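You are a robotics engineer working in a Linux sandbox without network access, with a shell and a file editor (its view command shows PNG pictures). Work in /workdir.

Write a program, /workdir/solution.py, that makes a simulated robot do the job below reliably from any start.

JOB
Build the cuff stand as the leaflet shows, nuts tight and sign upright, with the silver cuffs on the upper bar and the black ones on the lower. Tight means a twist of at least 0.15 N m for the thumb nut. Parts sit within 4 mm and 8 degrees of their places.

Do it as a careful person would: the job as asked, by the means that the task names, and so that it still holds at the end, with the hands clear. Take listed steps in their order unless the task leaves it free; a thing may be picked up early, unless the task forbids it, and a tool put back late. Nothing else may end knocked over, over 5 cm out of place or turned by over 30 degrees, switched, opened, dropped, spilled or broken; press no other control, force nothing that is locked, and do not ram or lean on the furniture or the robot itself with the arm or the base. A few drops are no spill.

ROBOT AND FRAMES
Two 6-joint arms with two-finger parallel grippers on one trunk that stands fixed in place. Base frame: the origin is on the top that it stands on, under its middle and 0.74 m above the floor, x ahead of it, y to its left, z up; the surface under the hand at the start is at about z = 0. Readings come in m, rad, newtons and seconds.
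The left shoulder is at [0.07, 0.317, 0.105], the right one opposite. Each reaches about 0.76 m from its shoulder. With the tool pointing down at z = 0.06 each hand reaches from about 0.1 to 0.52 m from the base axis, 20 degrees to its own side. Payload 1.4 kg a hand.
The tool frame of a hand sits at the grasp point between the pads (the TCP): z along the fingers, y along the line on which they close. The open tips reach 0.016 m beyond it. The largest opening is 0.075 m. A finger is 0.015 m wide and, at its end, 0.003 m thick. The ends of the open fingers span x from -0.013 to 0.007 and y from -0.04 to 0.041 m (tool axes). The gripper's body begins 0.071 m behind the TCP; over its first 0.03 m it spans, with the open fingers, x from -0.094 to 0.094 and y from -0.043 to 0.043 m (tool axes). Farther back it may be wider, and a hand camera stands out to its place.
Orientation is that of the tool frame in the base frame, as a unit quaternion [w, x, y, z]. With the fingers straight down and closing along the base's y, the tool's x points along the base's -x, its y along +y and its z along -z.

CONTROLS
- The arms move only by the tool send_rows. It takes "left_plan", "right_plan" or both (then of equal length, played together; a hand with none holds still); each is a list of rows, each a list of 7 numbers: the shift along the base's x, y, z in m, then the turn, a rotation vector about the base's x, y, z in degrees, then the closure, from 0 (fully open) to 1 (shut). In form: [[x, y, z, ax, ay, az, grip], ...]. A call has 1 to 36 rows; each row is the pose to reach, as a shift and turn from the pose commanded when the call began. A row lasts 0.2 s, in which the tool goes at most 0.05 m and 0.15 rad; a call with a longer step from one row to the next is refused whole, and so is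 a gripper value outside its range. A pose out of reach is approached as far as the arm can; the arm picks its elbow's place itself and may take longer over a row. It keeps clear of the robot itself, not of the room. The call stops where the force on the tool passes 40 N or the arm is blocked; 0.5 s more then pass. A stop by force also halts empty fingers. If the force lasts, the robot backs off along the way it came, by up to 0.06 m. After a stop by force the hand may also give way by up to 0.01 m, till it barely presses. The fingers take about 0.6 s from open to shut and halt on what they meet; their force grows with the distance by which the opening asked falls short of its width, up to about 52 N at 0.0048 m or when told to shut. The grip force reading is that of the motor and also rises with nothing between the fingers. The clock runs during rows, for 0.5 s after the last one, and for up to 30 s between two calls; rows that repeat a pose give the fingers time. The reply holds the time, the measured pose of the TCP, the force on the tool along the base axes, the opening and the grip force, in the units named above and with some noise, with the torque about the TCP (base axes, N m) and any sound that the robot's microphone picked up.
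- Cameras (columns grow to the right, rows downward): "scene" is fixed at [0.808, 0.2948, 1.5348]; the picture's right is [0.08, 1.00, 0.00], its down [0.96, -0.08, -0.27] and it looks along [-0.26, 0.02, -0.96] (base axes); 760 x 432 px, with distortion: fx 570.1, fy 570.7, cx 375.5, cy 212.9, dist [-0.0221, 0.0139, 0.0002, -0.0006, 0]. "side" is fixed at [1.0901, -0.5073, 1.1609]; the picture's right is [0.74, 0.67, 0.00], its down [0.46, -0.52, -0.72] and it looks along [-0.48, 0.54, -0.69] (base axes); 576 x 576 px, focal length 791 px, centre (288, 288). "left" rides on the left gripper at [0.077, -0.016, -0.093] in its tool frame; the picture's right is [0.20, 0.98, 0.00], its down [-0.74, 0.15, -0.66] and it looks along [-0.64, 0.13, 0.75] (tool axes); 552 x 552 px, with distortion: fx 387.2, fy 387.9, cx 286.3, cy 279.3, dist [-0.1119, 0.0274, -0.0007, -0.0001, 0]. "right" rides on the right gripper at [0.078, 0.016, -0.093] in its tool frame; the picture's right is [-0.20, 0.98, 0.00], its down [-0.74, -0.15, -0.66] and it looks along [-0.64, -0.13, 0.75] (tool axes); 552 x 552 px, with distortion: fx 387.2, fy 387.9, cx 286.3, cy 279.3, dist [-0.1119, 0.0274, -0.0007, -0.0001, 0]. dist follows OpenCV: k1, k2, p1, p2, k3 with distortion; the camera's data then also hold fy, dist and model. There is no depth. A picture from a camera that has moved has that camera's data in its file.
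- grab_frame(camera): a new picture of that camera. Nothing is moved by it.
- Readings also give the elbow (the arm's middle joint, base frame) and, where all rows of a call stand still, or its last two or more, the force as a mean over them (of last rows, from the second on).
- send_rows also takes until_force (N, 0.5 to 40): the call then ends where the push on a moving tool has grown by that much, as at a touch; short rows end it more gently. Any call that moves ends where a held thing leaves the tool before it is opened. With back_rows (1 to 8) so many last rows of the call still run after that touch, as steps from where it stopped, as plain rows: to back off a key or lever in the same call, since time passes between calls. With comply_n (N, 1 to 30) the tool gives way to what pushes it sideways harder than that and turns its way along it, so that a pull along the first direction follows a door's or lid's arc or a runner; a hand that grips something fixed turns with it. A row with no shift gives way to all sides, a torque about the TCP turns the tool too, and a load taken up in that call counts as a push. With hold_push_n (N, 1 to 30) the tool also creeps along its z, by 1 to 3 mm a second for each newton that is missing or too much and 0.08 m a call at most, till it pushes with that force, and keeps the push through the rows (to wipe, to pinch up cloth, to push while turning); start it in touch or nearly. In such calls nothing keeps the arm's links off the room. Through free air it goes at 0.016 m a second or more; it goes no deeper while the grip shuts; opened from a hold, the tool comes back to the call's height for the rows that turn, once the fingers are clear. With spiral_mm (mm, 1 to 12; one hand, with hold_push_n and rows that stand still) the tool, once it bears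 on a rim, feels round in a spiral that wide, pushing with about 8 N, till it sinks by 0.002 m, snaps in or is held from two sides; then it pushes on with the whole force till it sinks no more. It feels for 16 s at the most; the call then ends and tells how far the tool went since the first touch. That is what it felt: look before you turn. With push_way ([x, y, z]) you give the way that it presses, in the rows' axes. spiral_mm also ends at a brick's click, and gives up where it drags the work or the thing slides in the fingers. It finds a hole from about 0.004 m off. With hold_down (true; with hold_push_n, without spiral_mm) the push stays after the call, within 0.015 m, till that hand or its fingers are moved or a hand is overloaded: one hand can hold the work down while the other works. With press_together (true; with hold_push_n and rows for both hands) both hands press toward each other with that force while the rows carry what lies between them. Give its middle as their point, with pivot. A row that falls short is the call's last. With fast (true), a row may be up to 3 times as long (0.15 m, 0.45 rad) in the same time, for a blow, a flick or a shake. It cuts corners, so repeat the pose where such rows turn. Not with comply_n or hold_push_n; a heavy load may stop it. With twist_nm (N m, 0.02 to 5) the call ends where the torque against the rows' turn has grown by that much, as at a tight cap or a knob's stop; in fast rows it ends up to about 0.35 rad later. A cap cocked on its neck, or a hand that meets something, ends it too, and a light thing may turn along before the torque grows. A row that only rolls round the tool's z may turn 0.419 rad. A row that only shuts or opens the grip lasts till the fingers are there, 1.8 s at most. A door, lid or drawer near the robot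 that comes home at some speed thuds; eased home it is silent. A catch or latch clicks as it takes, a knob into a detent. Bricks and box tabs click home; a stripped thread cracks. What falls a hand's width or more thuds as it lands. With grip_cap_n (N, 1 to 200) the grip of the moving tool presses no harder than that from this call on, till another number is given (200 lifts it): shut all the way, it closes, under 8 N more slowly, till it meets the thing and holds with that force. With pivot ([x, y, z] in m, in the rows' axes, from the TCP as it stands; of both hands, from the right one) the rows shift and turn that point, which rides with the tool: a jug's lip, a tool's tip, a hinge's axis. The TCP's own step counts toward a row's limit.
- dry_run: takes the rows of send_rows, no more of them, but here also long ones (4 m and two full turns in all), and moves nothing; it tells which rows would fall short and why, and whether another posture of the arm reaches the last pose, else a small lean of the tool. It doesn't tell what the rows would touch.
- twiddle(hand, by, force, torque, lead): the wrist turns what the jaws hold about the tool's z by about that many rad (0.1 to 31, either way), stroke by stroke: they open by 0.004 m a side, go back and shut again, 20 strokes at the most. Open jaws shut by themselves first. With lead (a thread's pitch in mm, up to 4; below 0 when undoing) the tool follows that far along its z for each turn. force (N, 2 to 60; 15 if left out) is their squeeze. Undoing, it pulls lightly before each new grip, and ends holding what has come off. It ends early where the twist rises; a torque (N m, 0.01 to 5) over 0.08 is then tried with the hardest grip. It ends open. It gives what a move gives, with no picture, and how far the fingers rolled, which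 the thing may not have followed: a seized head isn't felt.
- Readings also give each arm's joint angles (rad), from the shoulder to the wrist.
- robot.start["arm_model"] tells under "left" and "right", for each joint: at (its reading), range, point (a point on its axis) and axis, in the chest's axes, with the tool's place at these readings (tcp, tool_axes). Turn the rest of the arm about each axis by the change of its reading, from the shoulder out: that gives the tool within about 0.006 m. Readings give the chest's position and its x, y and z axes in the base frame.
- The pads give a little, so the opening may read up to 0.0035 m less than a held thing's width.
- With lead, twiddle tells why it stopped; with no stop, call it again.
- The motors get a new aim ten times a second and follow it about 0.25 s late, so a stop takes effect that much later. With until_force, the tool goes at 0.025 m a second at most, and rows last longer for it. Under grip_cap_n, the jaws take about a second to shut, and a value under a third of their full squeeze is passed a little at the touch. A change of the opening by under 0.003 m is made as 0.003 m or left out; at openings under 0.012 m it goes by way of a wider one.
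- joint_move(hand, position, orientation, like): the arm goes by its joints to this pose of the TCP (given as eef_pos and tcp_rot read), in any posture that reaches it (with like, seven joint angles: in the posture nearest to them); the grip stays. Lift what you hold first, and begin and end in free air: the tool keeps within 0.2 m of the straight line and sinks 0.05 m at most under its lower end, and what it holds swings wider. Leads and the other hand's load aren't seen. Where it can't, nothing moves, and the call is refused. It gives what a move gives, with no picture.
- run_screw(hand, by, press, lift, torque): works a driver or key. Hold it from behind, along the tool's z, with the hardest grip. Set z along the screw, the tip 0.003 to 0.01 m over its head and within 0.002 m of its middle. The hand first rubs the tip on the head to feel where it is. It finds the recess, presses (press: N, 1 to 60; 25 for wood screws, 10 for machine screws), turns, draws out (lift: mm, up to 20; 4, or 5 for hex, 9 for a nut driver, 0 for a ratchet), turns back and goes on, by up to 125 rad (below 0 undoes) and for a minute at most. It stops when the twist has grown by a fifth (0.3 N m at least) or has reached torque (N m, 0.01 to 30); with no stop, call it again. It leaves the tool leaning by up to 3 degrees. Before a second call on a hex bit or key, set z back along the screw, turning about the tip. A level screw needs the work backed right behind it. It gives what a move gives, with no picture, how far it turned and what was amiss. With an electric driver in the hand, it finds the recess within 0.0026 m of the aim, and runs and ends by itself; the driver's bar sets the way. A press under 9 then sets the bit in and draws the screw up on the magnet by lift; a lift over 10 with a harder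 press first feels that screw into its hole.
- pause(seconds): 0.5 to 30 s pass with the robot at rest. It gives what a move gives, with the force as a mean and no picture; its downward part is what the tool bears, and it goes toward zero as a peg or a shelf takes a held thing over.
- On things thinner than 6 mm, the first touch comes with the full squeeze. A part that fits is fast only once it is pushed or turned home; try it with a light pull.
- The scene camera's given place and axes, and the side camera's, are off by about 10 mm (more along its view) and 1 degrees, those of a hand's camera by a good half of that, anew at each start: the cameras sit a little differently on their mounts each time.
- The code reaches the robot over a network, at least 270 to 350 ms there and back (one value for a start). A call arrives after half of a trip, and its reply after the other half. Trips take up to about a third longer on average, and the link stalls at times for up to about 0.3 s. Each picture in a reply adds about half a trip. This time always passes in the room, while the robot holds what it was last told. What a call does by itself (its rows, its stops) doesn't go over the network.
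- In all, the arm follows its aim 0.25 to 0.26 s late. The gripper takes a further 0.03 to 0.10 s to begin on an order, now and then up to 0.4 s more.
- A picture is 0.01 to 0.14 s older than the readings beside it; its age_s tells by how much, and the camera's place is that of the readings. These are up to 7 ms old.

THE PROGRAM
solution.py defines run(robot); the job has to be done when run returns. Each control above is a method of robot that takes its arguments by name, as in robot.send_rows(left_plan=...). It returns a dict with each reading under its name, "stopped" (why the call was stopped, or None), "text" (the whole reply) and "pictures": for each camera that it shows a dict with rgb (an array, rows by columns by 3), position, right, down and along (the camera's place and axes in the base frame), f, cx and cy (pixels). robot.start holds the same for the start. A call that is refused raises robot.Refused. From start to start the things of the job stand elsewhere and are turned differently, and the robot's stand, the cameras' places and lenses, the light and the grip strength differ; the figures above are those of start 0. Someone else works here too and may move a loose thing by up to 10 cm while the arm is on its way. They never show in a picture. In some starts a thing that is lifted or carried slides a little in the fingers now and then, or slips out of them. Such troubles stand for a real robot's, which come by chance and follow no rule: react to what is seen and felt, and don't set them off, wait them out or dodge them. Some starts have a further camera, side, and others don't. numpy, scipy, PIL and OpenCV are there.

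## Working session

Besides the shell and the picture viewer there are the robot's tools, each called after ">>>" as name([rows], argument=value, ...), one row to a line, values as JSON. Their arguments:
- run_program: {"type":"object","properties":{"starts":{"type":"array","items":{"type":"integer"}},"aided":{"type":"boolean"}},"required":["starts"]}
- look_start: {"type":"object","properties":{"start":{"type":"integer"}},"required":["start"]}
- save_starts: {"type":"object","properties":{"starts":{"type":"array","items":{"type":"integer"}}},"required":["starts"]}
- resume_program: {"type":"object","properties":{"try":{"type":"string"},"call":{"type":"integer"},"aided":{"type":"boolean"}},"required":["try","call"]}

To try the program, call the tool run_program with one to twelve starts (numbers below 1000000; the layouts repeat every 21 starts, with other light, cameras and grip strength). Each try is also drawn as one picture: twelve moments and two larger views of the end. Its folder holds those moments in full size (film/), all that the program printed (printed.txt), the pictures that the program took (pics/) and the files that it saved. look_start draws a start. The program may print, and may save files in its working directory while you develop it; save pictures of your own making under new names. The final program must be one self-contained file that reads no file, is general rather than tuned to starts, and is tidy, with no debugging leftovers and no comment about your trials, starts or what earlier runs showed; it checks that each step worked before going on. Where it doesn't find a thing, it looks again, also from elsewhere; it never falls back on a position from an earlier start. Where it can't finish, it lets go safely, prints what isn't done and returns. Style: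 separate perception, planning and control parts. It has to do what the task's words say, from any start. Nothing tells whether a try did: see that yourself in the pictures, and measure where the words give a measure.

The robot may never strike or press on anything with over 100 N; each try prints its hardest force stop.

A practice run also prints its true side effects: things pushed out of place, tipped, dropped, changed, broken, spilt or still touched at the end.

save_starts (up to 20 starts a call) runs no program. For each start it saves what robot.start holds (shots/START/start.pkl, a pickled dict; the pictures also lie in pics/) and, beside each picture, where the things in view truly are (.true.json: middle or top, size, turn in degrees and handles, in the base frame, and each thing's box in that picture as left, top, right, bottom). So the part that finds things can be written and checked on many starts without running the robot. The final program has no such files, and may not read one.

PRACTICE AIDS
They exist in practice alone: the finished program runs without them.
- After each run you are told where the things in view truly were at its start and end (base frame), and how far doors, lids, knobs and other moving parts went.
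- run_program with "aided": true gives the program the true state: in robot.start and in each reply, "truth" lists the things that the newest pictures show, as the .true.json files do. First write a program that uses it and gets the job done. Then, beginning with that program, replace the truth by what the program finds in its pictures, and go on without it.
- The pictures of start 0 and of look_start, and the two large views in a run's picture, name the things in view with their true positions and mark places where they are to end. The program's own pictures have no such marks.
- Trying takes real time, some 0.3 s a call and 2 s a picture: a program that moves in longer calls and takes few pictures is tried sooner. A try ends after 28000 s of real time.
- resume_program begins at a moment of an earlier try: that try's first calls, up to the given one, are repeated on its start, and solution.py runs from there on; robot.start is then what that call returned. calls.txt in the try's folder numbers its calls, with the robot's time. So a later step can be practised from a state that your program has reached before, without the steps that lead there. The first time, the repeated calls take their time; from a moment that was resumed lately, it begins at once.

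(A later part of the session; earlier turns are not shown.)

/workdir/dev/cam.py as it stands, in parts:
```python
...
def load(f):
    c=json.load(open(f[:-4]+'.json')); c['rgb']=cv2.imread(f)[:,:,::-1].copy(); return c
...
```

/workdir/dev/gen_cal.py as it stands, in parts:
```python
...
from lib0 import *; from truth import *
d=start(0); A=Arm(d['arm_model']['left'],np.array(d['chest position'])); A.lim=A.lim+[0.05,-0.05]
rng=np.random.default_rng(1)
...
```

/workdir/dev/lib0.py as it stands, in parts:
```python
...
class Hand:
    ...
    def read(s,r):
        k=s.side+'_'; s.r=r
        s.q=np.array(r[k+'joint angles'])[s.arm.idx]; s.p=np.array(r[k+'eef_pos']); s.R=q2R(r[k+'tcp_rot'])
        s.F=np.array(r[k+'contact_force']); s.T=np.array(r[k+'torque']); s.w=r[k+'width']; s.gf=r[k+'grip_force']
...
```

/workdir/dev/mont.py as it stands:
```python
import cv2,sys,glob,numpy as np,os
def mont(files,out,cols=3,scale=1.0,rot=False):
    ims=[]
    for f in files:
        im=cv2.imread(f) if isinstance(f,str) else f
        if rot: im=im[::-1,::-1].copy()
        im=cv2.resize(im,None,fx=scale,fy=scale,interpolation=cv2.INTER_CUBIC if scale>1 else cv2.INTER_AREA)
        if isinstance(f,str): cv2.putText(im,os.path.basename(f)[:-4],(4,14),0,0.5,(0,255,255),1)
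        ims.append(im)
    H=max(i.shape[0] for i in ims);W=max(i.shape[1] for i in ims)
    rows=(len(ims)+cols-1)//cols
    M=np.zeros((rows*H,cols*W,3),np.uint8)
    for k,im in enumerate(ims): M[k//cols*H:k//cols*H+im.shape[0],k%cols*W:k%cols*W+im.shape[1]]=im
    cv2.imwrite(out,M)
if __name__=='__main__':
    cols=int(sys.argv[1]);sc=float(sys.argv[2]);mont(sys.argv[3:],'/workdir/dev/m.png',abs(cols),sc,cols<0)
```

View /workdir/dev/m.png

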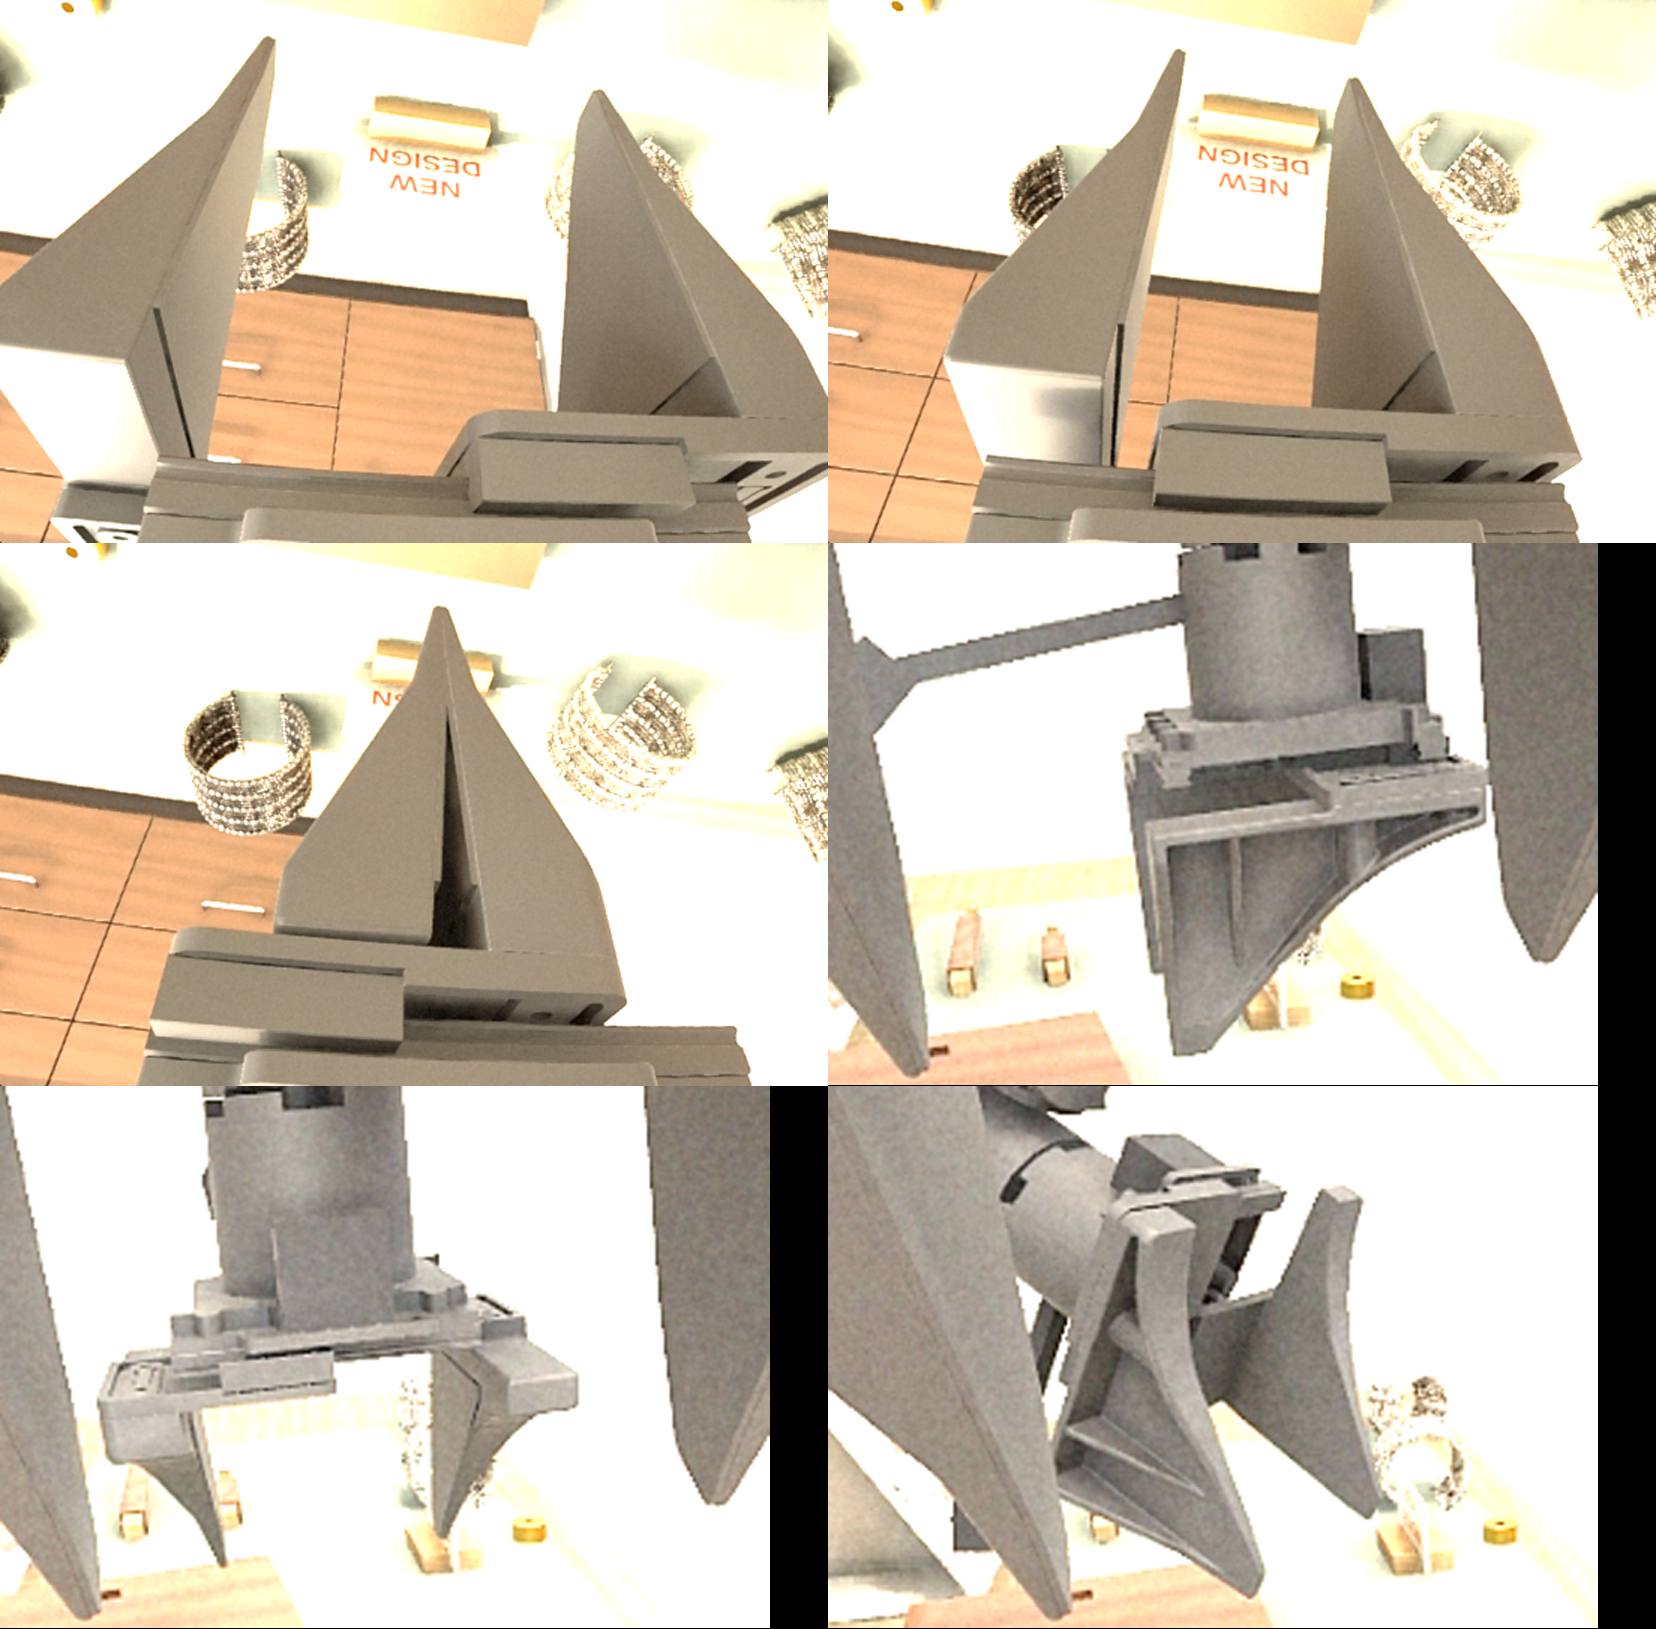

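```bash
mkdir -p /workdir/src; cd /workdir; cat > src/a_geometry.py <<'E'
import itertools

import cv2
import numpy as np
from scipy.spatial import ConvexHull
from scipy.spatial.transform import Rotation

MM = 0.001
DEG = np.pi / 180
X, Y, Z = np.eye(3)


# ----------------------------------------------------------------------------------------------
# Geometry: poses are 4 x 4 matrices, small motions are (shift, rotation vector) in a pose's axes
# ----------------------------------------------------------------------------------------------

def unit(v):
    v = np.asarray(v, float)
    return v / np.maximum(np.linalg.norm(v, axis=-1, keepdims=True), 1e-12)


def wrap(angle, period=2 * np.pi):
    return (angle + period / 2) % period - period / 2


def pose(at=(0, 0, 0), axes=None):
    T = np.eye(4)
    T[:3, 3] = at
    if axes is not None:
        T[:3, :3] = axes
    return T


def shift(x=0.0, y=0.0, z=0.0):
    return pose((x, y, z))


def turn(axis, angle):
    return pose(axes=cv2.Rodrigues(np.asarray(axis, float) * angle)[0])


def inverse(T):
    return pose(-T[:3, :3].T @ T[:3, 3], T[:3, :3].T)


def carry(T, points):
    return np.asarray(points) @ T[:3, :3].T + T[:3, 3]


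def rotation_vector(R):
    v = np.array([R[2, 1] - R[1, 2], R[0, 2] - R[2, 0], R[1, 0] - R[0, 1]]) / 2
    sine, cosine = np.linalg.norm(v), (np.trace(R) - 1) / 2
    if cosine < -0.9:
        return Rotation.from_matrix(R).as_rotvec()
    return v * (np.arctan2(sine, cosine) / sine if sine > 1e-9 else 1.0)


def nudged(T, motion):
    return T @ pose(motion[:3], cv2.Rodrigues(np.array(motion[3:6], float))[0])


def motion_between(A, B):
    """The small motion m for which nudged(A, m) is B."""
    D = inverse(A) @ B
    return np.r_[D[:3, 3], rotation_vector(D[:3, :3])]


def blend(A, B, share):
    return nudged(A, share * motion_between(A, B))


def apart(A, B):
    """Distance and angle between two poses."""
    m = motion_between(A, B)
    return np.linalg.norm(m[:3]), np.linalg.norm(m[3:])


def heading(v):
    return np.arctan2(v[1], v[0])


def lean(T):
    """Angle between a pose's z and the vertical."""
    return np.arccos(np.clip(T[2, 2], -1, 1))


def spread(shifts, turns):
    """Covariance of a small motion from its standard deviations in mm and degrees."""
    return np.diag(np.r_[np.broadcast_to(shifts, 3) * MM, np.broadcast_to(turns, 3) * DEG] ** 2)


class Solid:
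    """A convex piece, with its face planes and its edges."""

    def __init__(self, corners):
        self.corners = np.asarray(corners, float)
        hull = ConvexHull(self.corners)
        _, first = np.unique(np.round(hull.equations * [1, 1, 1, 10], 4) + 0.0, axis=0, return_index=True)
        self.planes = hull.equations[first]
        self.centre = (self.corners.min(0) + self.corners.max(0)) / 2
        self.radius = np.linalg.norm(self.corners - self.centre, axis=1).max()
        self.edges = []
        for i, (facet, neighbours) in enumerate(zip(hull.simplices, hull.neighbors)):
            for k, j in enumerate(neighbours):
                a, b = hull.equations[i, :3], hull.equations[j, :3]
                if i < j and a @ b < 0.9999:
                    self.edges.append((*self.corners[np.delete(facet, k)], a, b))

    def distance(self, points):
        """Negative inside; outside it never overstates the distance."""
        return (points @ self.planes[:, :3].T + self.planes[:, 3]).max(-1)

    def blocks(self, points, eye, margin):
        """Whether the sight lines from the points to the eye pass through the piece."""
        start = points @ self.planes[:, :3].T + self.planes[:, 3] - margin
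        slope = self.planes[:, :3] @ eye + self.planes[:, 3] - margin - start
        cross = -start / np.where(np.abs(slope) < 1e-12, 1e-12, slope)
        enter = np.where(slope < 0, cross, 0).max(1)
        leave = np.where(slope >= 0, cross, 1).min(1)
        return enter < leave


def box(xs, ys, zs):
    """A box from its ranges in mm; a single number is a width about zero."""
    ranges = [(-r / 2, r / 2) if np.isscalar(r) else r for r in (xs, ys, zs)]
    return Solid(np.array(list(itertools.product(*ranges))) * MM)


def prism(sides, levels, axis=2):
    """A regular prism or cone from (place along the axis, width across flats) pairs in mm."""
    angles = (np.arange(sides) + 0.5) * 2 * np.pi / sides
    grow = 0.5 / np.cos(np.pi / sides) if sides == 4 else 0.5
    corners = [(grow * w * np.cos(a), grow * w * np.sin(a), h) for h, w in levels for a in angles]
    return Solid(np.roll(np.array(corners), axis - 2, axis=1) * MM)


def outline(corners, normal, closed=True):
    """Edges drawn on a face, such as the rim of a hole, from corners in mm."""
    corners, normal = np.array(corners, float) * MM, np.array(normal, float)
    pairs = zip(corners, np.roll(corners, -1, 0)) if closed else zip(corners, corners[1:])
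    return [(a, b, normal, normal) for a, b in pairs]


def rectangle(x, y, width, depth, z, up=1):
    corners = [(x + i * width / 2, y + j * depth / 2, z) for i, j in ((-1, -1), (1, -1), (1, 1), (-1, 1))]
    return outline(corners, up * Z)


def circle(diameter, z, up=1):
    angles = np.arange(16) * np.pi / 8
    return outline([(diameter / 2 * np.cos(a), diameter / 2 * np.sin(a), z) for a in angles], up * Z)


class Shape:
    """Convex pieces, with points along their edges (to match pictures) and on their faces."""

    def __init__(self, solids, marks=(), spacing=2.0, edges=None):
        self.solids = list(solids)
        edges = [e for s in self.solids for e in s.edges] if edges is None else edges
        rows = []
        for a, b, left, right in [*edges, *marks]:
            length = np.linalg.norm(b - a)
            count = max(1, round(length / (spacing * MM)))
            for share in (np.arange(count) + 0.5) / count:
                rows.append(np.r_[a + share * (b - a), (b - a) / length, left, right])
        self.points, self.tangents, self.left, self.right = np.split(np.array(rows), 4, axis=1)
        bend = (self.left * self.right).sum(1)
        self.sharp = (bend < 0.85) | (bend > 0.99999)
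        self.corners = np.vstack([s.corners for s in self.solids])
        self.radius = np.linalg.norm(self.corners, axis=1).max()

    def distance(self, points):
        return np.min([s.distance(points) for s in self.solids], axis=0)

    def blocks(self, points, eye, margin):
        hidden = np.zeros(len(points), bool)
        rays = unit(points - eye)
        for solid in self.solids:
            near = np.linalg.norm(np.cross(rays, solid.centre - eye), axis=1) < solid.radius + 2 * abs(margin)
            if near.any():
                hidden[near] |= solid.blocks(points[near], eye, margin)
        return hidden

    def seen_from(self, eye):
        """Indices of the edge points that show from there."""
        rays = unit(eye - self.points)
        left, right = (rays * self.left).sum(1), (rays * self.right).sum(1)
        shown = np.flatnonzero(np.where(self.sharp, np.maximum(left, right) > 0.03, left * right < 0))
        starts = self.points[shown] + rays[shown] * 0.6 * MM
        return shown[~self.blocks(starts, eye, -0.05 * MM)]
E
cat > src/c_vision.py <<'E'
from a_geometry import *  # dev


# ----------------------------------------------------------------------------------------------
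# Perception: pictures, and matching a shape's edges to them
# ----------------------------------------------------------------------------------------------

def sample(image, pixels):
    """The image's values at fractional pixels."""
    flat = np.float32(pixels).reshape(-1, 2)
    count = len(flat)
    grid = np.resize(flat, (count // 1000 + 1, 1000, 2))
    values = cv2.remap(image, grid, None, cv2.INTER_LINEAR, borderMode=cv2.BORDER_REPLICATE)
    return values.reshape(-1, *image.shape[2:])[:count].reshape(*np.shape(pixels)[:-1], *image.shape[2:])


class Picture:
    DIRECTIONS = 12

    def __init__(self, data):
        self.rgb = np.float32(data['rgb'])
        self.size = np.array(self.rgb.shape[1::-1])
        self.focal = np.array([data['f'], data.get('fy', data['f'])])
        self.centre = np.array([data['cx'], data['cy']])
        self.lens = np.array(data.get('dist', np.zeros(5)), float)
        axes = np.array([data['right'], data['down'], data['along']]).T
        self.given_pose = pose(data['position'], Rotation.from_matrix(axes).as_matrix())
        smooth = cv2.GaussianBlur(self.rgb, (0, 0), 0.8)
        red, green, blue = np.moveaxis(smooth, 2, 0)
        total = red + green + blue + 60
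        self.tones = np.dstack([np.sqrt(total / 100), 3 * (red - green) / total,
                                1.5 * (red + green - 2 * blue) / total])
        self.slopes = [cv2.Scharr(self.tones, -1, 1 - k, k, scale=1 / 32) for k in (0, 1)]
        self.edge_maps = {}

    def project(self, points):
        """Pixels of points that are given in the camera's axes."""
        flat = points[..., :2] / np.maximum(points[..., 2:], 1e-3)
        x, y = flat[..., :1], flat[..., 1:]
        k1, k2, p1, p2, k3 = self.lens
        r2 = np.minimum(x * x + y * y, 1.6)
        skew = np.clip(2 * (p1 * y + p2 * x), -0.01, 0.01)
        bent = flat * (1 + r2 * (k1 + r2 * (k2 + r2 * k3)) + skew) + r2 * np.array([p2, p1])
        return bent * self.focal + self.centre

    def rays(self, pixels):
        matrix = np.array([[self.focal[0], 0, self.centre[0]], [0, self.focal[1], self.centre[1]], [0, 0, 1]])
        flat = cv2.undistortPoints(np.reshape(pixels, (-1, 1, 2)).astype(float), matrix, self.lens)[:, 0]
        return np.c_[flat, np.ones(len(flat))]

    def contains(self, pixels, border=4):
        return ((pixels > border) & (pixels < self.size - 1 - border)).all(-1)

    def edge_map(self, reach):
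        """For each edge direction, how near (within about reach pixels) a clear edge is: 0 to 1."""
        if reach not in self.edge_maps:
            if reach == 1:
                maps = self._thin_edges()
            else:
                maps = self.edge_map(reach // 2)
                kernel = cv2.getStructuringElement(cv2.MORPH_ELLIPSE, (reach // 2 * 2 + 1,) * 2)
                maps = [cv2.blur(cv2.dilate(m, kernel), kernel.shape) for m in maps]
            self.edge_maps[reach] = np.array(maps)
        return self.edge_maps[reach]

    def _thin_edges(self):
        gx, gy = self.slopes
        along, across = (gx * gx - gy * gy).sum(2), 2 * (gx * gy).sum(2)
        strength = np.sqrt(np.hypot(along, across))
        angle = np.arctan2(across, along) / 2
        grid, step = np.float32(np.mgrid[:self.size[1], :self.size[0]][::-1]), (np.cos(angle), np.sin(angle))
        beside = [cv2.remap(strength, *(grid + k * np.array(step)), cv2.INTER_LINEAR) for k in (-1, 1)]
        floor = np.median(strength)
        clear = np.maximum(strength - 1.5 * floor, 0)
        clear = clear / (clear + 0.015) * (strength >= np.maximum(*beside))
        maps = [clear * np.maximum(np.cos(2 * (angle - k * np.pi / self.DIRECTIONS)), 0) ** 4
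                for k in range(self.DIRECTIONS)]
        return [np.minimum(2 * cv2.GaussianBlur(np.float32(m), (0, 0), 0.9), 1) for m in maps]

    def edges_across(self, pixels, normals, reach):
        """Offset along each normal to the likeliest edge, and that edge's clearness from 0 to 1."""
        steps = np.arange(-reach - 1, reach + 1.01, 0.5)
        tangents = normals[:, ::-1] * [1, -1]
        line = pixels[:, None] + steps[:, None] * normals[:, None]
        gx, gy = (np.mean([sample(g, line + k * tangents[:, None]) for k in (-1.2, 0, 1.2)], axis=0)
                  for g in self.slopes)
        across = np.linalg.norm(gx * normals[:, :1, None] + gy * normals[:, 1:, None], axis=2)
        along = np.linalg.norm(gx * tangents[:, :1, None] + gy * tangents[:, 1:, None], axis=2)
        before, middle, after = across[:, :-2], across[:, 1:-1], across[:, 2:]
        clear = np.maximum(middle - 1.5 * along[:, 1:-1] - 0.003, 0) * ((middle >= before) & (middle > after))
        clear = clear / (clear + 0.015)
        best = (clear * np.exp(-0.5 * (steps[1:-1] / (0.7 * reach)) ** 2)).argmax(1)
        a, b, c, clear = (v[np.arange(len(best)), best] for v in (before, middle, after, clear))
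        return steps[best + 1] + 0.25 * np.clip((a - c) / np.minimum(a - 2 * b + c, -1e-9), -1, 1), clear


class Sight:
    """The edge points of a shape that show in a picture when the shape is at T (camera's axes)."""

    def __init__(self, picture, shape, T, screens):
        self.picture = picture
        shown = shape.seen_from(inverse(T)[:3, 3])
        points = carry(T, shape.points[shown])
        keep = (points[:, 2] > 0.02) & picture.contains(picture.project(points))
        for screen, S, margin in screens:
            back = inverse(S)
            keep[keep] = ~screen.blocks(carry(back, points[keep]), back[:3, 3], margin)
        self.points, self.tangents = shape.points[shown[keep]], shape.tangents[shown[keep]]
        self.move(T)

    def move(self, T):
        """Pixels, edge normals and the pixels' change with a small motion of the shape."""
        project = self.picture.project
        points = carry(T, self.points)
        self.pixels = project(points)
        gain = np.stack([(project(points + 1e-5 * axis) - self.pixels) / 1e-5 for axis in T[:3, :3].T], axis=2)
        along = np.einsum('nij,nj->ni', gain, self.tangents)
        self.normals = unit(along[:, ::-1] * [1, -1])
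        self.weights = np.linalg.norm(along, axis=1) * points[:, 2] / self.picture.focal[0]
        self.gains = np.concatenate([gain, np.cross(self.points[:, None], gain)], axis=2)

    def doubt(self, covariance):
        """How many pixels the edges may be off."""
        return np.sqrt(np.einsum('nij,jk,nik->n', self.gains, covariance, self.gains).mean())


class Match:
    """A shape's pose in the camera's axes, what the picture tells about it, and how well it fits."""

    def __init__(self, T, information=None, share=0.0, count=0):
        self.T, self.share, self.count = T, share, count
        self.information = np.zeros((6, 6)) if information is None else information


def search_edges(picture, shape, T, covariance, screens, random):
    """Coarse search: the few poses within the covariance whose edges lie best on the picture's."""
    sight = Sight(picture, shape, T, screens)
    if len(sight.points) < 8 or sight.doubt(covariance) < 1.5:
        return [T]
    pick = random.permutation(len(sight.points))[:160]
    points, normals, weights = sight.points[pick], sight.normals[pick], sight.weights[pick]
    layer = np.round(np.arctan2(normals[:, 1], normals[:, 0]) / np.pi * picture.DIRECTIONS).astype(int)
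    layer %= picture.DIRECTIONS
    weights = weights / np.sqrt(np.bincount(layer // 2)[layer // 2])
    root = np.linalg.cholesky(covariance + 1e-14 * np.eye(6))
    doubt = sight.doubt(covariance)

    def scores(draws, reach):
        motions = draws @ root.T
        turned = np.einsum('kij,nj->kni', Rotation.from_rotvec(motions[:, 3:]).as_matrix(), points)
        pixels = picture.project(carry(T, turned + motions[:, None, :3]))
        u, v = np.moveaxis(np.clip(np.round(pixels), 0, picture.size - 1).astype(int), 2, 0)
        hits = np.where(picture.contains(pixels, 0), picture.edge_map(reach)[layer, v, u], 0.2)
        return hits @ weights / weights.sum() - 0.004 * (draws ** 2).sum(1)

    reaches = [r for r in (16, 8, 4, 2, 1) if r <= max(doubt / 1.5, 2)]
    draws = 1.3 * random.standard_normal((1500, 6))
    flat = sight.gains[pick].reshape(-1, 6) @ root
    for reach in reaches:
        stride = np.linalg.cholesky(np.linalg.inv(np.eye(6) * 3 + flat.T @ flat / len(pick) / (0.5 * reach) ** 2))
        for _ in range(3):
            best = distinct(draws[np.argsort(-scores(draws, reach))], flat[::8], 0.6 * reach, 20)
            draws = np.vstack([best, np.repeat(best, 25, 0) + random.standard_normal((25 * len(best), 6)) @ stride.T])
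    best = distinct(draws[np.argsort(-scores(draws, 1))], flat[::8], 2.0, 3)
    return [nudged(T, root @ draw) for draw in best]


def distinct(draws, gains, gap, count):
    """The first draws that differ from one another by gap pixels."""
    places = draws[:400] @ gains.T
    free, chosen = np.ones(len(places), bool), []
    while free.any() and len(chosen) < count:
        chosen.append(free.argmax())
        free &= ((places - places[chosen[-1]]) ** 2).mean(1) > gap ** 2
    return draws[chosen]


def refine_edges(picture, shape, T, expected, covariance, screens):
    """Fine fit of the edges, starting at T and held lightly to the expected pose."""
    prior = np.linalg.inv(covariance + 1e-14 * np.eye(6))
    for step, reach in enumerate((4, 3, 3, 2, 2, 2)):
        if step % 2 == 0:
            sight = Sight(picture, shape, T, screens)
            if len(sight.points) < 8:
                return Match(expected)
        offsets, clear = picture.edges_across(sight.pixels, sight.normals, reach)
        gains = np.einsum('ni,nij->nj', sight.normals, sight.gains)
        worth = sight.weights * min(1.0, 60 / sight.weights.sum()) / 0.6 ** 2
        motion, pull = np.zeros(6), prior @ motion_between(T, expected)
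        for _ in range(4):
            weights = worth * clear / (1 + ((offsets - gains @ motion) / (0.3 * reach)) ** 2) ** 2
            information = (gains.T * weights) @ gains
            motion = np.linalg.solve(information + prior, gains.T @ (weights * offsets) + pull)
        T = nudged(T, motion)
        sight.move(T)
    hits = np.minimum(clear / 0.4, 1) * np.exp(-0.5 * (offsets - gains @ motion) ** 2)
    return Match(T, information, hits @ sight.weights / sight.weights.sum(), len(hits))


def match_edges(picture, shape, expected, covariance, screens=()):
    random = np.random.default_rng(0)
    prior = np.linalg.inv(covariance + 1e-14 * np.eye(6))

    def merit(match):
        off = motion_between(expected, match.T)
        return match.share - 0.004 * off @ prior @ off

    starts = search_edges(picture, shape, expected, covariance, screens, random)
    return max((refine_edges(picture, shape, T, expected, covariance, screens) for T in starts), key=merit)
E
cat > dev/t1.py <<'E'
import sys,pickle,time; sys.path[:0]=['/workdir/src','/workdir/dev']
from c_vision import *
from mont import mont
np.set_printoptions(precision=3,suppress=True,linewidth=160)
def base(hole=16.4,sw=3.6,sl=82,ys=-62,y1=-21,y2=53):
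    return Shape([box(200,156,(-26,0))],rectangle(0,y1,hole,hole,0)+rectangle(0,y2,hole,hole,0)+rectangle(0,ys,sl,sw,0),3)
def crude(w):
    return Shape([Solid(np.array([(x,s*(w/2+y),z) for x,y,z in ((6,0,17),(6,3,17),(-6,0,17),(-6,3,17),(8,0,-60),(8,24,-60),(-60,0,-60),(-60,20,-60))])*MM) for s in(-1,1)]+[box((-94,10),130,(-100,-60))])
def draw(pic,items,sc=1):
    im=cv2.resize(pic.rgb[:,:,::-1].astype(np.uint8),None,fx=sc,fy=sc,interpolation=cv2.INTER_CUBIC)
    for sh,T,scr,col in items:
        for u in Sight(pic,sh,T,scr).pixels: cv2.circle(im,np.int32(((u+.5)*sc-.5)*16),10,col,-1,cv2.LINE_AA,4)
    return im
if __name__=='__main__':
  B=base()
  for s,T in ((3,[0.295,0.35]),(12,[0.295,0.333]),(19,[0.295,0.35])):
    log=pickle.load(open(f'/workdir/runs/007_start{s}/cal.pkl','rb'))
    W=shift(*T,0.035)@turn(Z,np.pi/2); ims=[];out=[]
    for k,e in enumerate(log):
        t0=time.time()
        pic=Picture(e['pic']); C=inverse(pic.given_pose)
        scr=[(crude(e['w']*1000),C@pose(e['p'],e['R']),0.006)]
        m=match_edges(pic,B,C@W,spread(10,2.5),scr)
        out.append((m.T,m.information,m.share))
        if k%4==0: print(s,k,round(m.share,2),m.count,motion_between(C@W,m.T)*np.repeat([1000,57.3],3),round(time.time()-t0,2))
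        ims.append((m.share,draw(pic,[(B,m.T,scr,(0,255,0))])))
    pickle.dump(out,open(f'/workdir/dev/base{s}.pkl','wb')); print(np.sort([o[2] for o in out]))
  mont([i[1] for i in sorted(ims,key=lambda i:i[0])[:6]],'/workdir/dev/m.png',3)
E
python3 dev/t1.py
```

```text
3 0 0.81 199 [ 0.574 -5.965 -1.65   4.386 -1.715  2.211] 0.88
3 4 0.8 200 [ 0.758 -6.04  -1.479  4.414 -1.82   2.241] 0.82
3 8 0.76 239 [ 5.213  0.407 -5.95   3.486 -0.509  1.345] 0.86
3 12 0.75 248 [ 4.072 -3.04   0.369 -1.236  0.34   0.875] 0.72
3 16 0.72 215 [ 4.291 -1.798 -1.385 -0.5   -0.857  1.055] 0.64
3 20 0.77 274 [ 7.249  0.134 -2.435 -0.742  0.196  1.592] 0.58
3 24 0.7 245 [ 2.007  0.691 -3.962  0.292  0.081  0.957] 0.69
3 28 0.67 206 [ 0.919  0.092 -0.59  -0.043 -0.431  1.015] 0.94
3 32 0.74 230 [-0.847 -2.381 -0.362 -0.089  1.122  1.298] 0.85
3 36 0.76 306 [-0.958 -1.963 -2.495  0.013  0.684  0.881] 0.65
3 40 0.77 251 [ 2.573 -2.59  -1.079 -0.716  1.531  0.881] 0.8
3 44 0.74 206 [ 5.46  -1.801 -1.804 -1.613 -0.016  0.627] 0.59
3 48 0.73 217 [ 3.682 -2.877  2.061 -1.702  0.474  0.666] 0.55
[0.672 0.679 0.679 0.685 0.697 0.702 0.712 0.714 0.72  0.721 0.727 0.731 0.733 0.733 0.734 0.735 0.736 0.738 0.738 0.74  0.741 0.743 0.743 0.746 0.746 0.75
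 0.755 0.757 0.759 0.762 0.763 0.765 0.766 0.768 0.768 0.769 0.771 0.771 0.773 0.773 0.775 0.782 0.788 0.789 0.805 0.805 0.805 0.808 0.809 0.81 ]
12 0 0.76 195 [ 3.89  -3.299 -6.392  2.7   -1.775  2.293] 0.52
12 4 0.78 193 [ 3.672 -3.929 -5.867  2.757 -1.707  2.189] 0.51
12 8 0.7 214 [0.937 6.086 4.218 4.811 0.075 2.598] 0.46
12 12 0.7 216 [ 3.639  5.003  3.886  2.522 -0.284  2.94 ] 0.5
12 16 0.68 231 [-1.69   8.997  1.409  4.093 -0.485  2.786] 0.82
12 20 0.71 246 [-1.183  8.29   1.168  3.258  1.202  2.662] 0.8
12 24 0.68 227 [-2.195  7.34   6.05   4.562 -0.89   1.878] 0.85
12 28 0.71 207 [ 7.425 -4.277  1.922  2.784  1.546  0.463] 0.82
12 32 0.74 230 [ 8.935  1.426  8.49   0.151 -0.975  2.605] 0.84
12 36 0.69 306 [ 5.79  -0.717 12.08   0.015 -2.429  1.573] 0.66
12 40 0.72 235 [ 5.477  4.39   8.872  1.635 -1.22   2.367] 0.59
12 44 0.67 204 [ 4.568  0.685  7.83   1.336 -1.947  2.488] 0.64
12 48 0.68 215 [ 4.519  1.984  5.168  1.096 -0.994  2.838] 0.65
[0.641 0.661 0.662 0.666 0.667 0.671 0.676 0.677 0.677 0.678 0.681 0.683 0.688 0.689 0.689 0.693 0.696 0.696 0.698 0.699 0.7   0.7   0.704 0.706 0.71  0.711
 0.718 0.72  0.721 0.723 0.724 0.724 0.725 0.727 0.733 0.733 0.734 0.737 0.739 0.739 0.742 0.742 0.745 0.763 0.764 0.767 0.767 0.78  0.782 0.808]
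19 0 0.88 181 [-3.468 13.091 10.467  8.249 -1.609 -3.707] 0.52
19 4 0.89 183 [-3.213 13.26  10.324  8.277 -1.661 -3.663] 0.68
19 8 0.71 232 [-14.96    6.122   9.475   3.896   1.925  -4.028] 0.52
19 12 0.75 236 [-9.84   9.57   2.047  4.808 -0.37  -4.208] 0.52
19 16 0.74 221 [-17.712  10.941   2.357   3.635   1.42   -4.338] 0.41
19 20 0.72 254 [-18.519   6.255   5.005   1.947   1.822  -3.877] 0.53
19 24 0.68 225 [-12.459  11.812  10.707   3.756   0.682  -4.407] 0.51
19 28 0.67 200 [ 9.872 -1.716 16.849  4.764 -3.141 -4.741] 0.61
19 32 0.76 231 [10.433 -0.334  9.536  4.51  -4.444 -3.711] 0.57
19 36 0.76 288 [ 8.884  1.269 15.838  5.584 -3.616 -4.297] 0.5
19 40 0.74 238 [-1.997 12.419 11.367  5.122  0.27  -4.683] 0.48
19 44 0.72 207 [-5.409  7.815  7.508  5.641 -0.982 -4.213] 0.44
19 48 0.73 212 [-6.118  8.318 -0.165  5.589 -2.138 -3.784] 0.44
[0.659 0.661 0.666 0.667 0.671 0.682 0.696 0.699 0.7   0.706 0.708 0.711 0.718 0.719 0.721 0.725 0.725 0.727 0.728 0.728 0.728 0.729 0.73  0.734 0.736 0.737
 0.738 0.738 0.742 0.747 0.747 0.752 0.755 0.756 0.757 0.763 0.768 0.77  0.77  0.772 0.772 0.774 0.78  0.788 0.854 0.863 0.883 0.885 0.885 0.892]
```

View /workdir/dev/m.png

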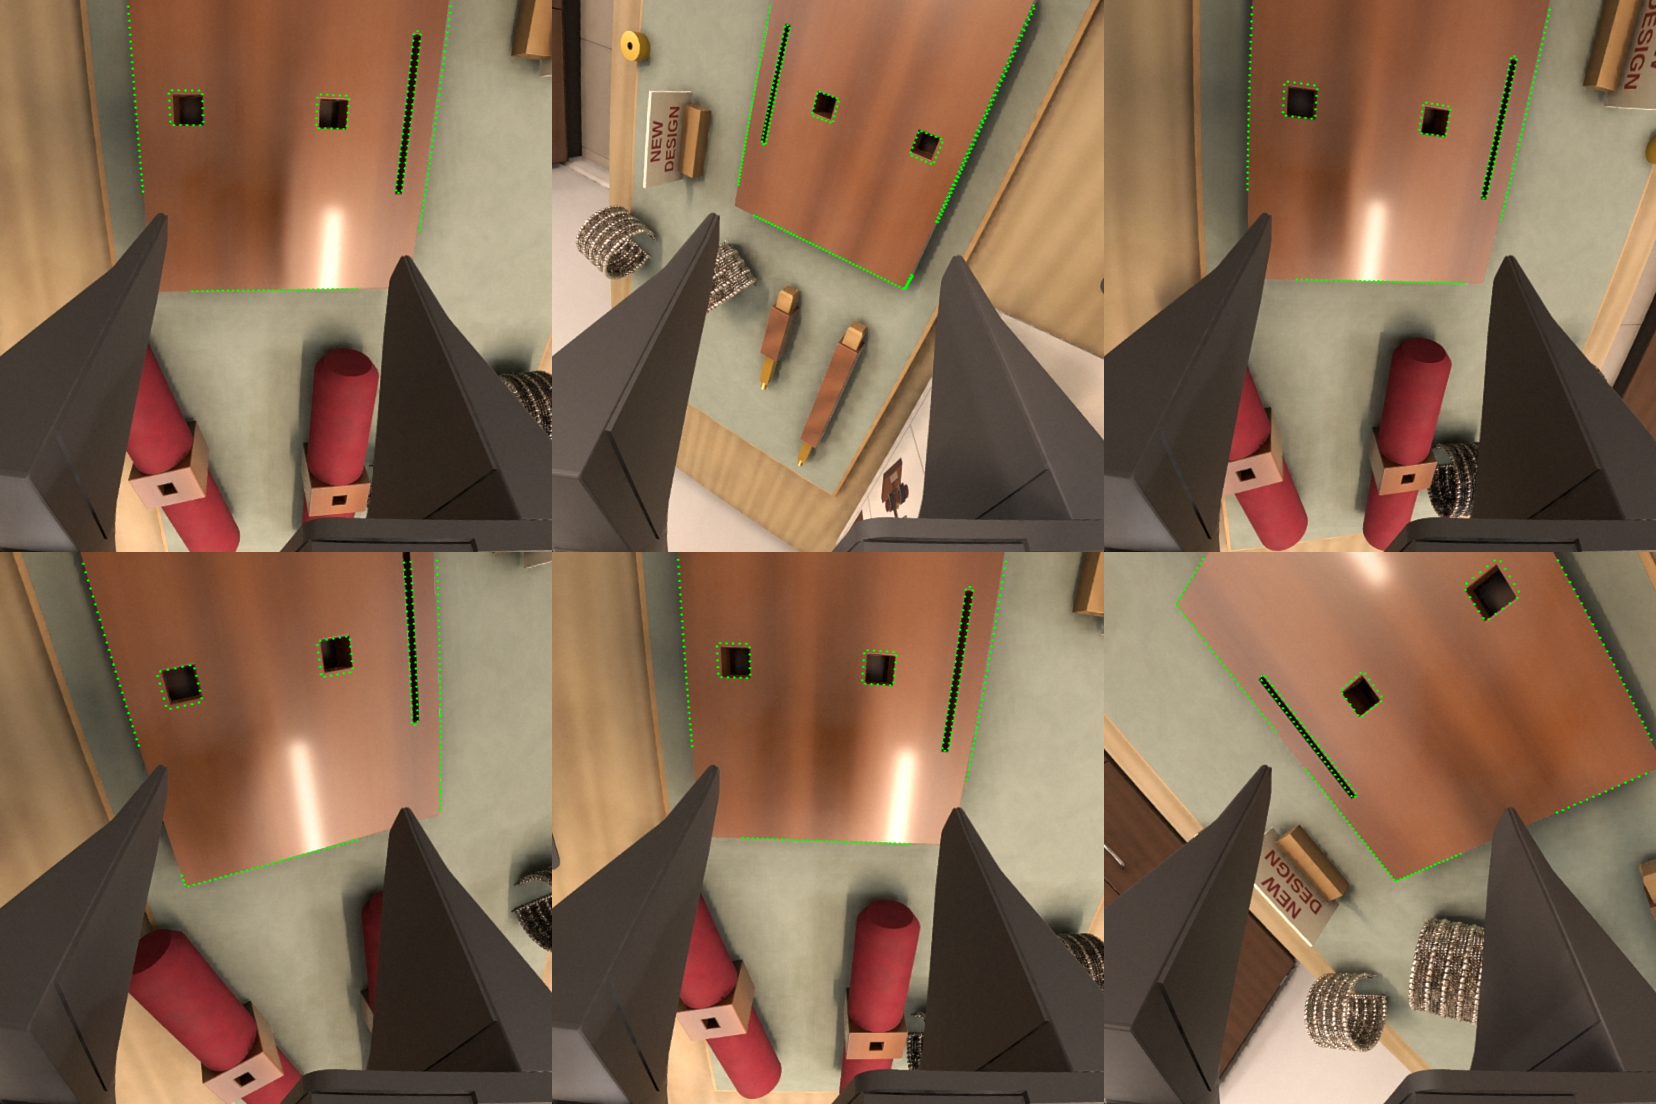

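```bash
cd /workdir; cat > dev/dims.py <<'E'
import sys,pickle,time; sys.path[:0]=['/workdir/src','/workdir/dev']
from t1 import *
def fit_dims(make,p0,views,iters=4,sig=None,cov=spread(3,2)):
    """views: list of [pic,T,screens]; joint fit of the shape parameters and the poses"""
    p=dict(p0); keys=[k for k in p]
    for it in range(iters):
        S=make(**p); H=np.eye(len(keys))/3.**2; g=np.zeros(len(keys))
        D=[]
        for k in keys:
            for eps in (0.01,-0.01):
                S2=make(**{**p,k:p[k]+eps})
                from scipy.spatial import cKDTree
                tree=cKDTree(np.c_[S2.points,np.abs(S2.tangents)*1e-3]); d,i=tree.query(np.c_[S.points,np.abs(S.tangents)*1e-3])
                dd=(S2.points[i]-S.points)/eps; dd[d>1e-4]=0
                if (d>1e-4).mean()<0.02: break
            D.append(dd)
        D=np.stack(D,2); tree=cKDTree(S.points); sh=[]
        for v in views:
            pic,T,scr=v
            m=refine_edges(pic,S,T,T,cov,scr); v[1]=m.T; sh.append(m.share)
            s=Sight(pic,S,m.T,scr)
            if len(s.points)<8: continue
            reach=4 if it<iters-2 else 2
            off,cl=pic.edges_across(s.pixels,s.normals,reach)
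            G=np.einsum('ni,nij->nj',s.normals,s.gains); Dp=np.einsum('ni,nik->nk',G[:,:3],D[tree.query(s.points)[1]])
            w=cl*s.weights/(1+(off/(0.5*reach))**2)**2
            A=np.linalg.inv((G.T*w)@G+np.linalg.inv(cov)); B=(G.T*w)@Dp
            H+=(Dp.T*w)@Dp-B.T@A@B; g+=Dp.T@(w*off)-B.T@A@(G.T@(w*off))
        d=np.linalg.solve(H,g)
        for k,x in zip(keys,d): p[k]+=x
        print({k:round(float(v),2) for k,v in p.items()},'share',np.round(np.mean(sh),3))
    return p
if __name__=='__main__':
  def base2(h1,h2,sw,sl,ys,y1,y2,dep):
    return Shape([box(200,dep,(-26,0))],rectangle(0,y1,h1,h1,0)+rectangle(0,y2,h2,h2,0)+rectangle(0,ys,sl,sw,0),3)
  for s in (3,12,19):
    log=pickle.load(open(f'/workdir/runs/007_start{s}/cal.pkl','rb')); o=pickle.load(open(f'/workdir/dev/base{s}.pkl','rb'))
    V=[]
    for e,(T,_,_) in list(zip(log,o))[5:]:
        pic=Picture(e['pic']); V.append([pic,T,[(crude(e['w']*1000),inverse(pic.given_pose)@pose(e['p'],e['R']),0.006)]])
    fit_dims(base2,dict(h1=15,h2=15,sw=3.6,sl=82,ys=-62,y1=-21,y2=53,dep=156),V)
E
python3 dev/dims.py
```

```text
{'h1': 14.45, 'h2': 14.47, 'sw': 3.5, 'sl': 81.69, 'ys': -63.12, 'y1': -22.14, 'y2': 51.93, 'dep': 155.89} share 0.765
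{'h1': 14.32, 'h2': 14.39, 'sw': 3.46, 'sl': 81.3, 'ys': -63.28, 'y1': -22.25, 'y2': 51.88, 'dep': 156.03} share 0.972
{'h1': 14.31, 'h2': 14.38, 'sw': 3.46, 'sl': 81.26, 'ys': -63.29, 'y1': -22.26, 'y2': 51.88, 'dep': 156.05} share 0.976
{'h1': 14.31, 'h2': 14.38, 'sw': 3.46, 'sl': 81.25, 'ys': -63.3, 'y1': -22.26, 'y2': 51.88, 'dep': 156.05} share 0.976
{'h1': 14.2, 'h2': 14.29, 'sw': 3.16, 'sl': 81.37, 'ys': -63.04, 'y1': -22.1, 'y2': 51.98, 'dep': 155.92} share 0.723
{'h1': 13.98, 'h2': 14.17, 'sw': 3.06, 'sl': 80.9, 'ys': -63.29, 'y1': -22.31, 'y2': 51.76, 'dep': 155.88} share 0.926
{'h1': 13.97, 'h2': 14.16, 'sw': 3.04, 'sl': 80.86, 'ys': -63.34, 'y1': -22.35, 'y2': 51.75, 'dep': 155.87} share 0.954
{'h1': 13.97, 'h2': 14.16, 'sw': 3.03, 'sl': 80.86, 'ys': -63.34, 'y1': -22.36, 'y2': 51.75, 'dep': 155.88} share 0.962
{'h1': 14.46, 'h2': 14.48, 'sw': 3.49, 'sl': 81.61, 'ys': -63.16, 'y1': -22.19, 'y2': 51.88, 'dep': 155.91} share 0.766
{'h1': 14.35, 'h2': 14.46, 'sw': 3.5, 'sl': 81.33, 'ys': -63.3, 'y1': -22.28, 'y2': 51.83, 'dep': 155.98} share 0.976
{'h1': 14.35, 'h2': 14.45, 'sw': 3.5, 'sl': 81.3, 'ys': -63.3, 'y1': -22.28, 'y2': 51.83, 'dep': 155.99} share 0.979
{'h1': 14.35, 'h2': 14.45, 'sw': 3.5, 'sl': 81.29, 'ys': -63.3, 'y1': -22.28, 'y2': 51.83, 'dep': 155.99} share 0.979
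```

```bash
cd /workdir; python3 - <<'E'
import re
s=open('src/c_vision.py').read()
s=s.replace("""        self.slopes = [cv2.Scharr(self.tones, -1, 1 - k, k, scale=1 / 32) for k in (0, 1)]
""","""        self.slopes = [cv2.Scharr(self.tones, -1, 1 - k, k, scale=1 / 32) for k in (0, 1)]
        self.light = cv2.GaussianBlur((self.rgb / 255) ** GAMMA, (0, 0), 0.6)
""")
s=s.replace("""class Picture:
""","""GAMMA = 2.2
class Picture:
""")
s=s.replace("""        a, b, c, clear = (v[np.arange(len(best)), best] for v in (before, middle, after, clear))
        return steps[best + 1] + 0.25 * np.clip((a - c) / np.minimum(a - 2 * b + c, -1e-9), -1, 1), clear
""","""        return self._settle(pixels, normals, tangents, steps[best + 1]), clear[np.arange(len(best)), best]

    def _settle(self, pixels, normals, tangents, offsets):
        \"\"\"Moves each offset to where the light changes fastest; blur does not shift that place.\"\"\"
        steps = np.arange(-2.5, 2.6, 0.5)
        line = pixels[:, None] + (offsets[:, None] + steps)[..., None] * normals[:, None]
        light = np.mean([sample(self.light, line + k * tangents[:, None]) for k in (-1.2, 0, 1.2)], axis=0)
        change = np.linalg.norm(light[:, 2:] - light[:, :-2], axis=2)
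        change = np.maximum(change - 0.6 * change[:, 2:-2].max(1, keepdims=True), 0) + 1e-9
        return offsets + change @ steps[1:-1] / change.sum(1)
""")
open('src/c_vision.py','w').write(s)
E
python3 dev/dims.py | sed -n '4p;8p;12p'; sed -i 's/^GAMMA = 2.2/GAMMA = 1.0/' src/c_vision.py; python3 dev/dims.py | sed -n '4p;8p;12p';  sed -i 's/^GAMMA = 1.0/GAMMA = 2.2/' src/c_vision.py
```

```text
{'h1': 14.92, 'h2': 14.9, 'sw': 4.19, 'sl': 81.97, 'ys': -63.2, 'y1': -22.18, 'y2': 51.97, 'dep': 156.17} share 0.979
{'h1': 14.87, 'h2': 14.88, 'sw': 4.17, 'sl': 81.84, 'ys': -63.17, 'y1': -22.19, 'y2': 51.9, 'dep': 156.03} share 0.968
{'h1': 14.93, 'h2': 14.92, 'sw': 4.19, 'sl': 81.99, 'ys': -63.21, 'y1': -22.18, 'y2': 51.97, 'dep': 156.08} share 0.982
{'h1': 14.6, 'h2': 14.61, 'sw': 3.8, 'sl': 81.61, 'ys': -63.25, 'y1': -22.21, 'y2': 51.95, 'dep': 156.17} share 0.978
{'h1': 14.33, 'h2': 14.44, 'sw': 3.46, 'sl': 81.25, 'ys': -63.27, 'y1': -22.28, 'y2': 51.81, 'dep': 155.99} share 0.966
{'h1': 14.63, 'h2': 14.67, 'sw': 3.83, 'sl': 81.65, 'ys': -63.27, 'y1': -22.22, 'y2': 51.94, 'dep': 156.1} share 0.983
```

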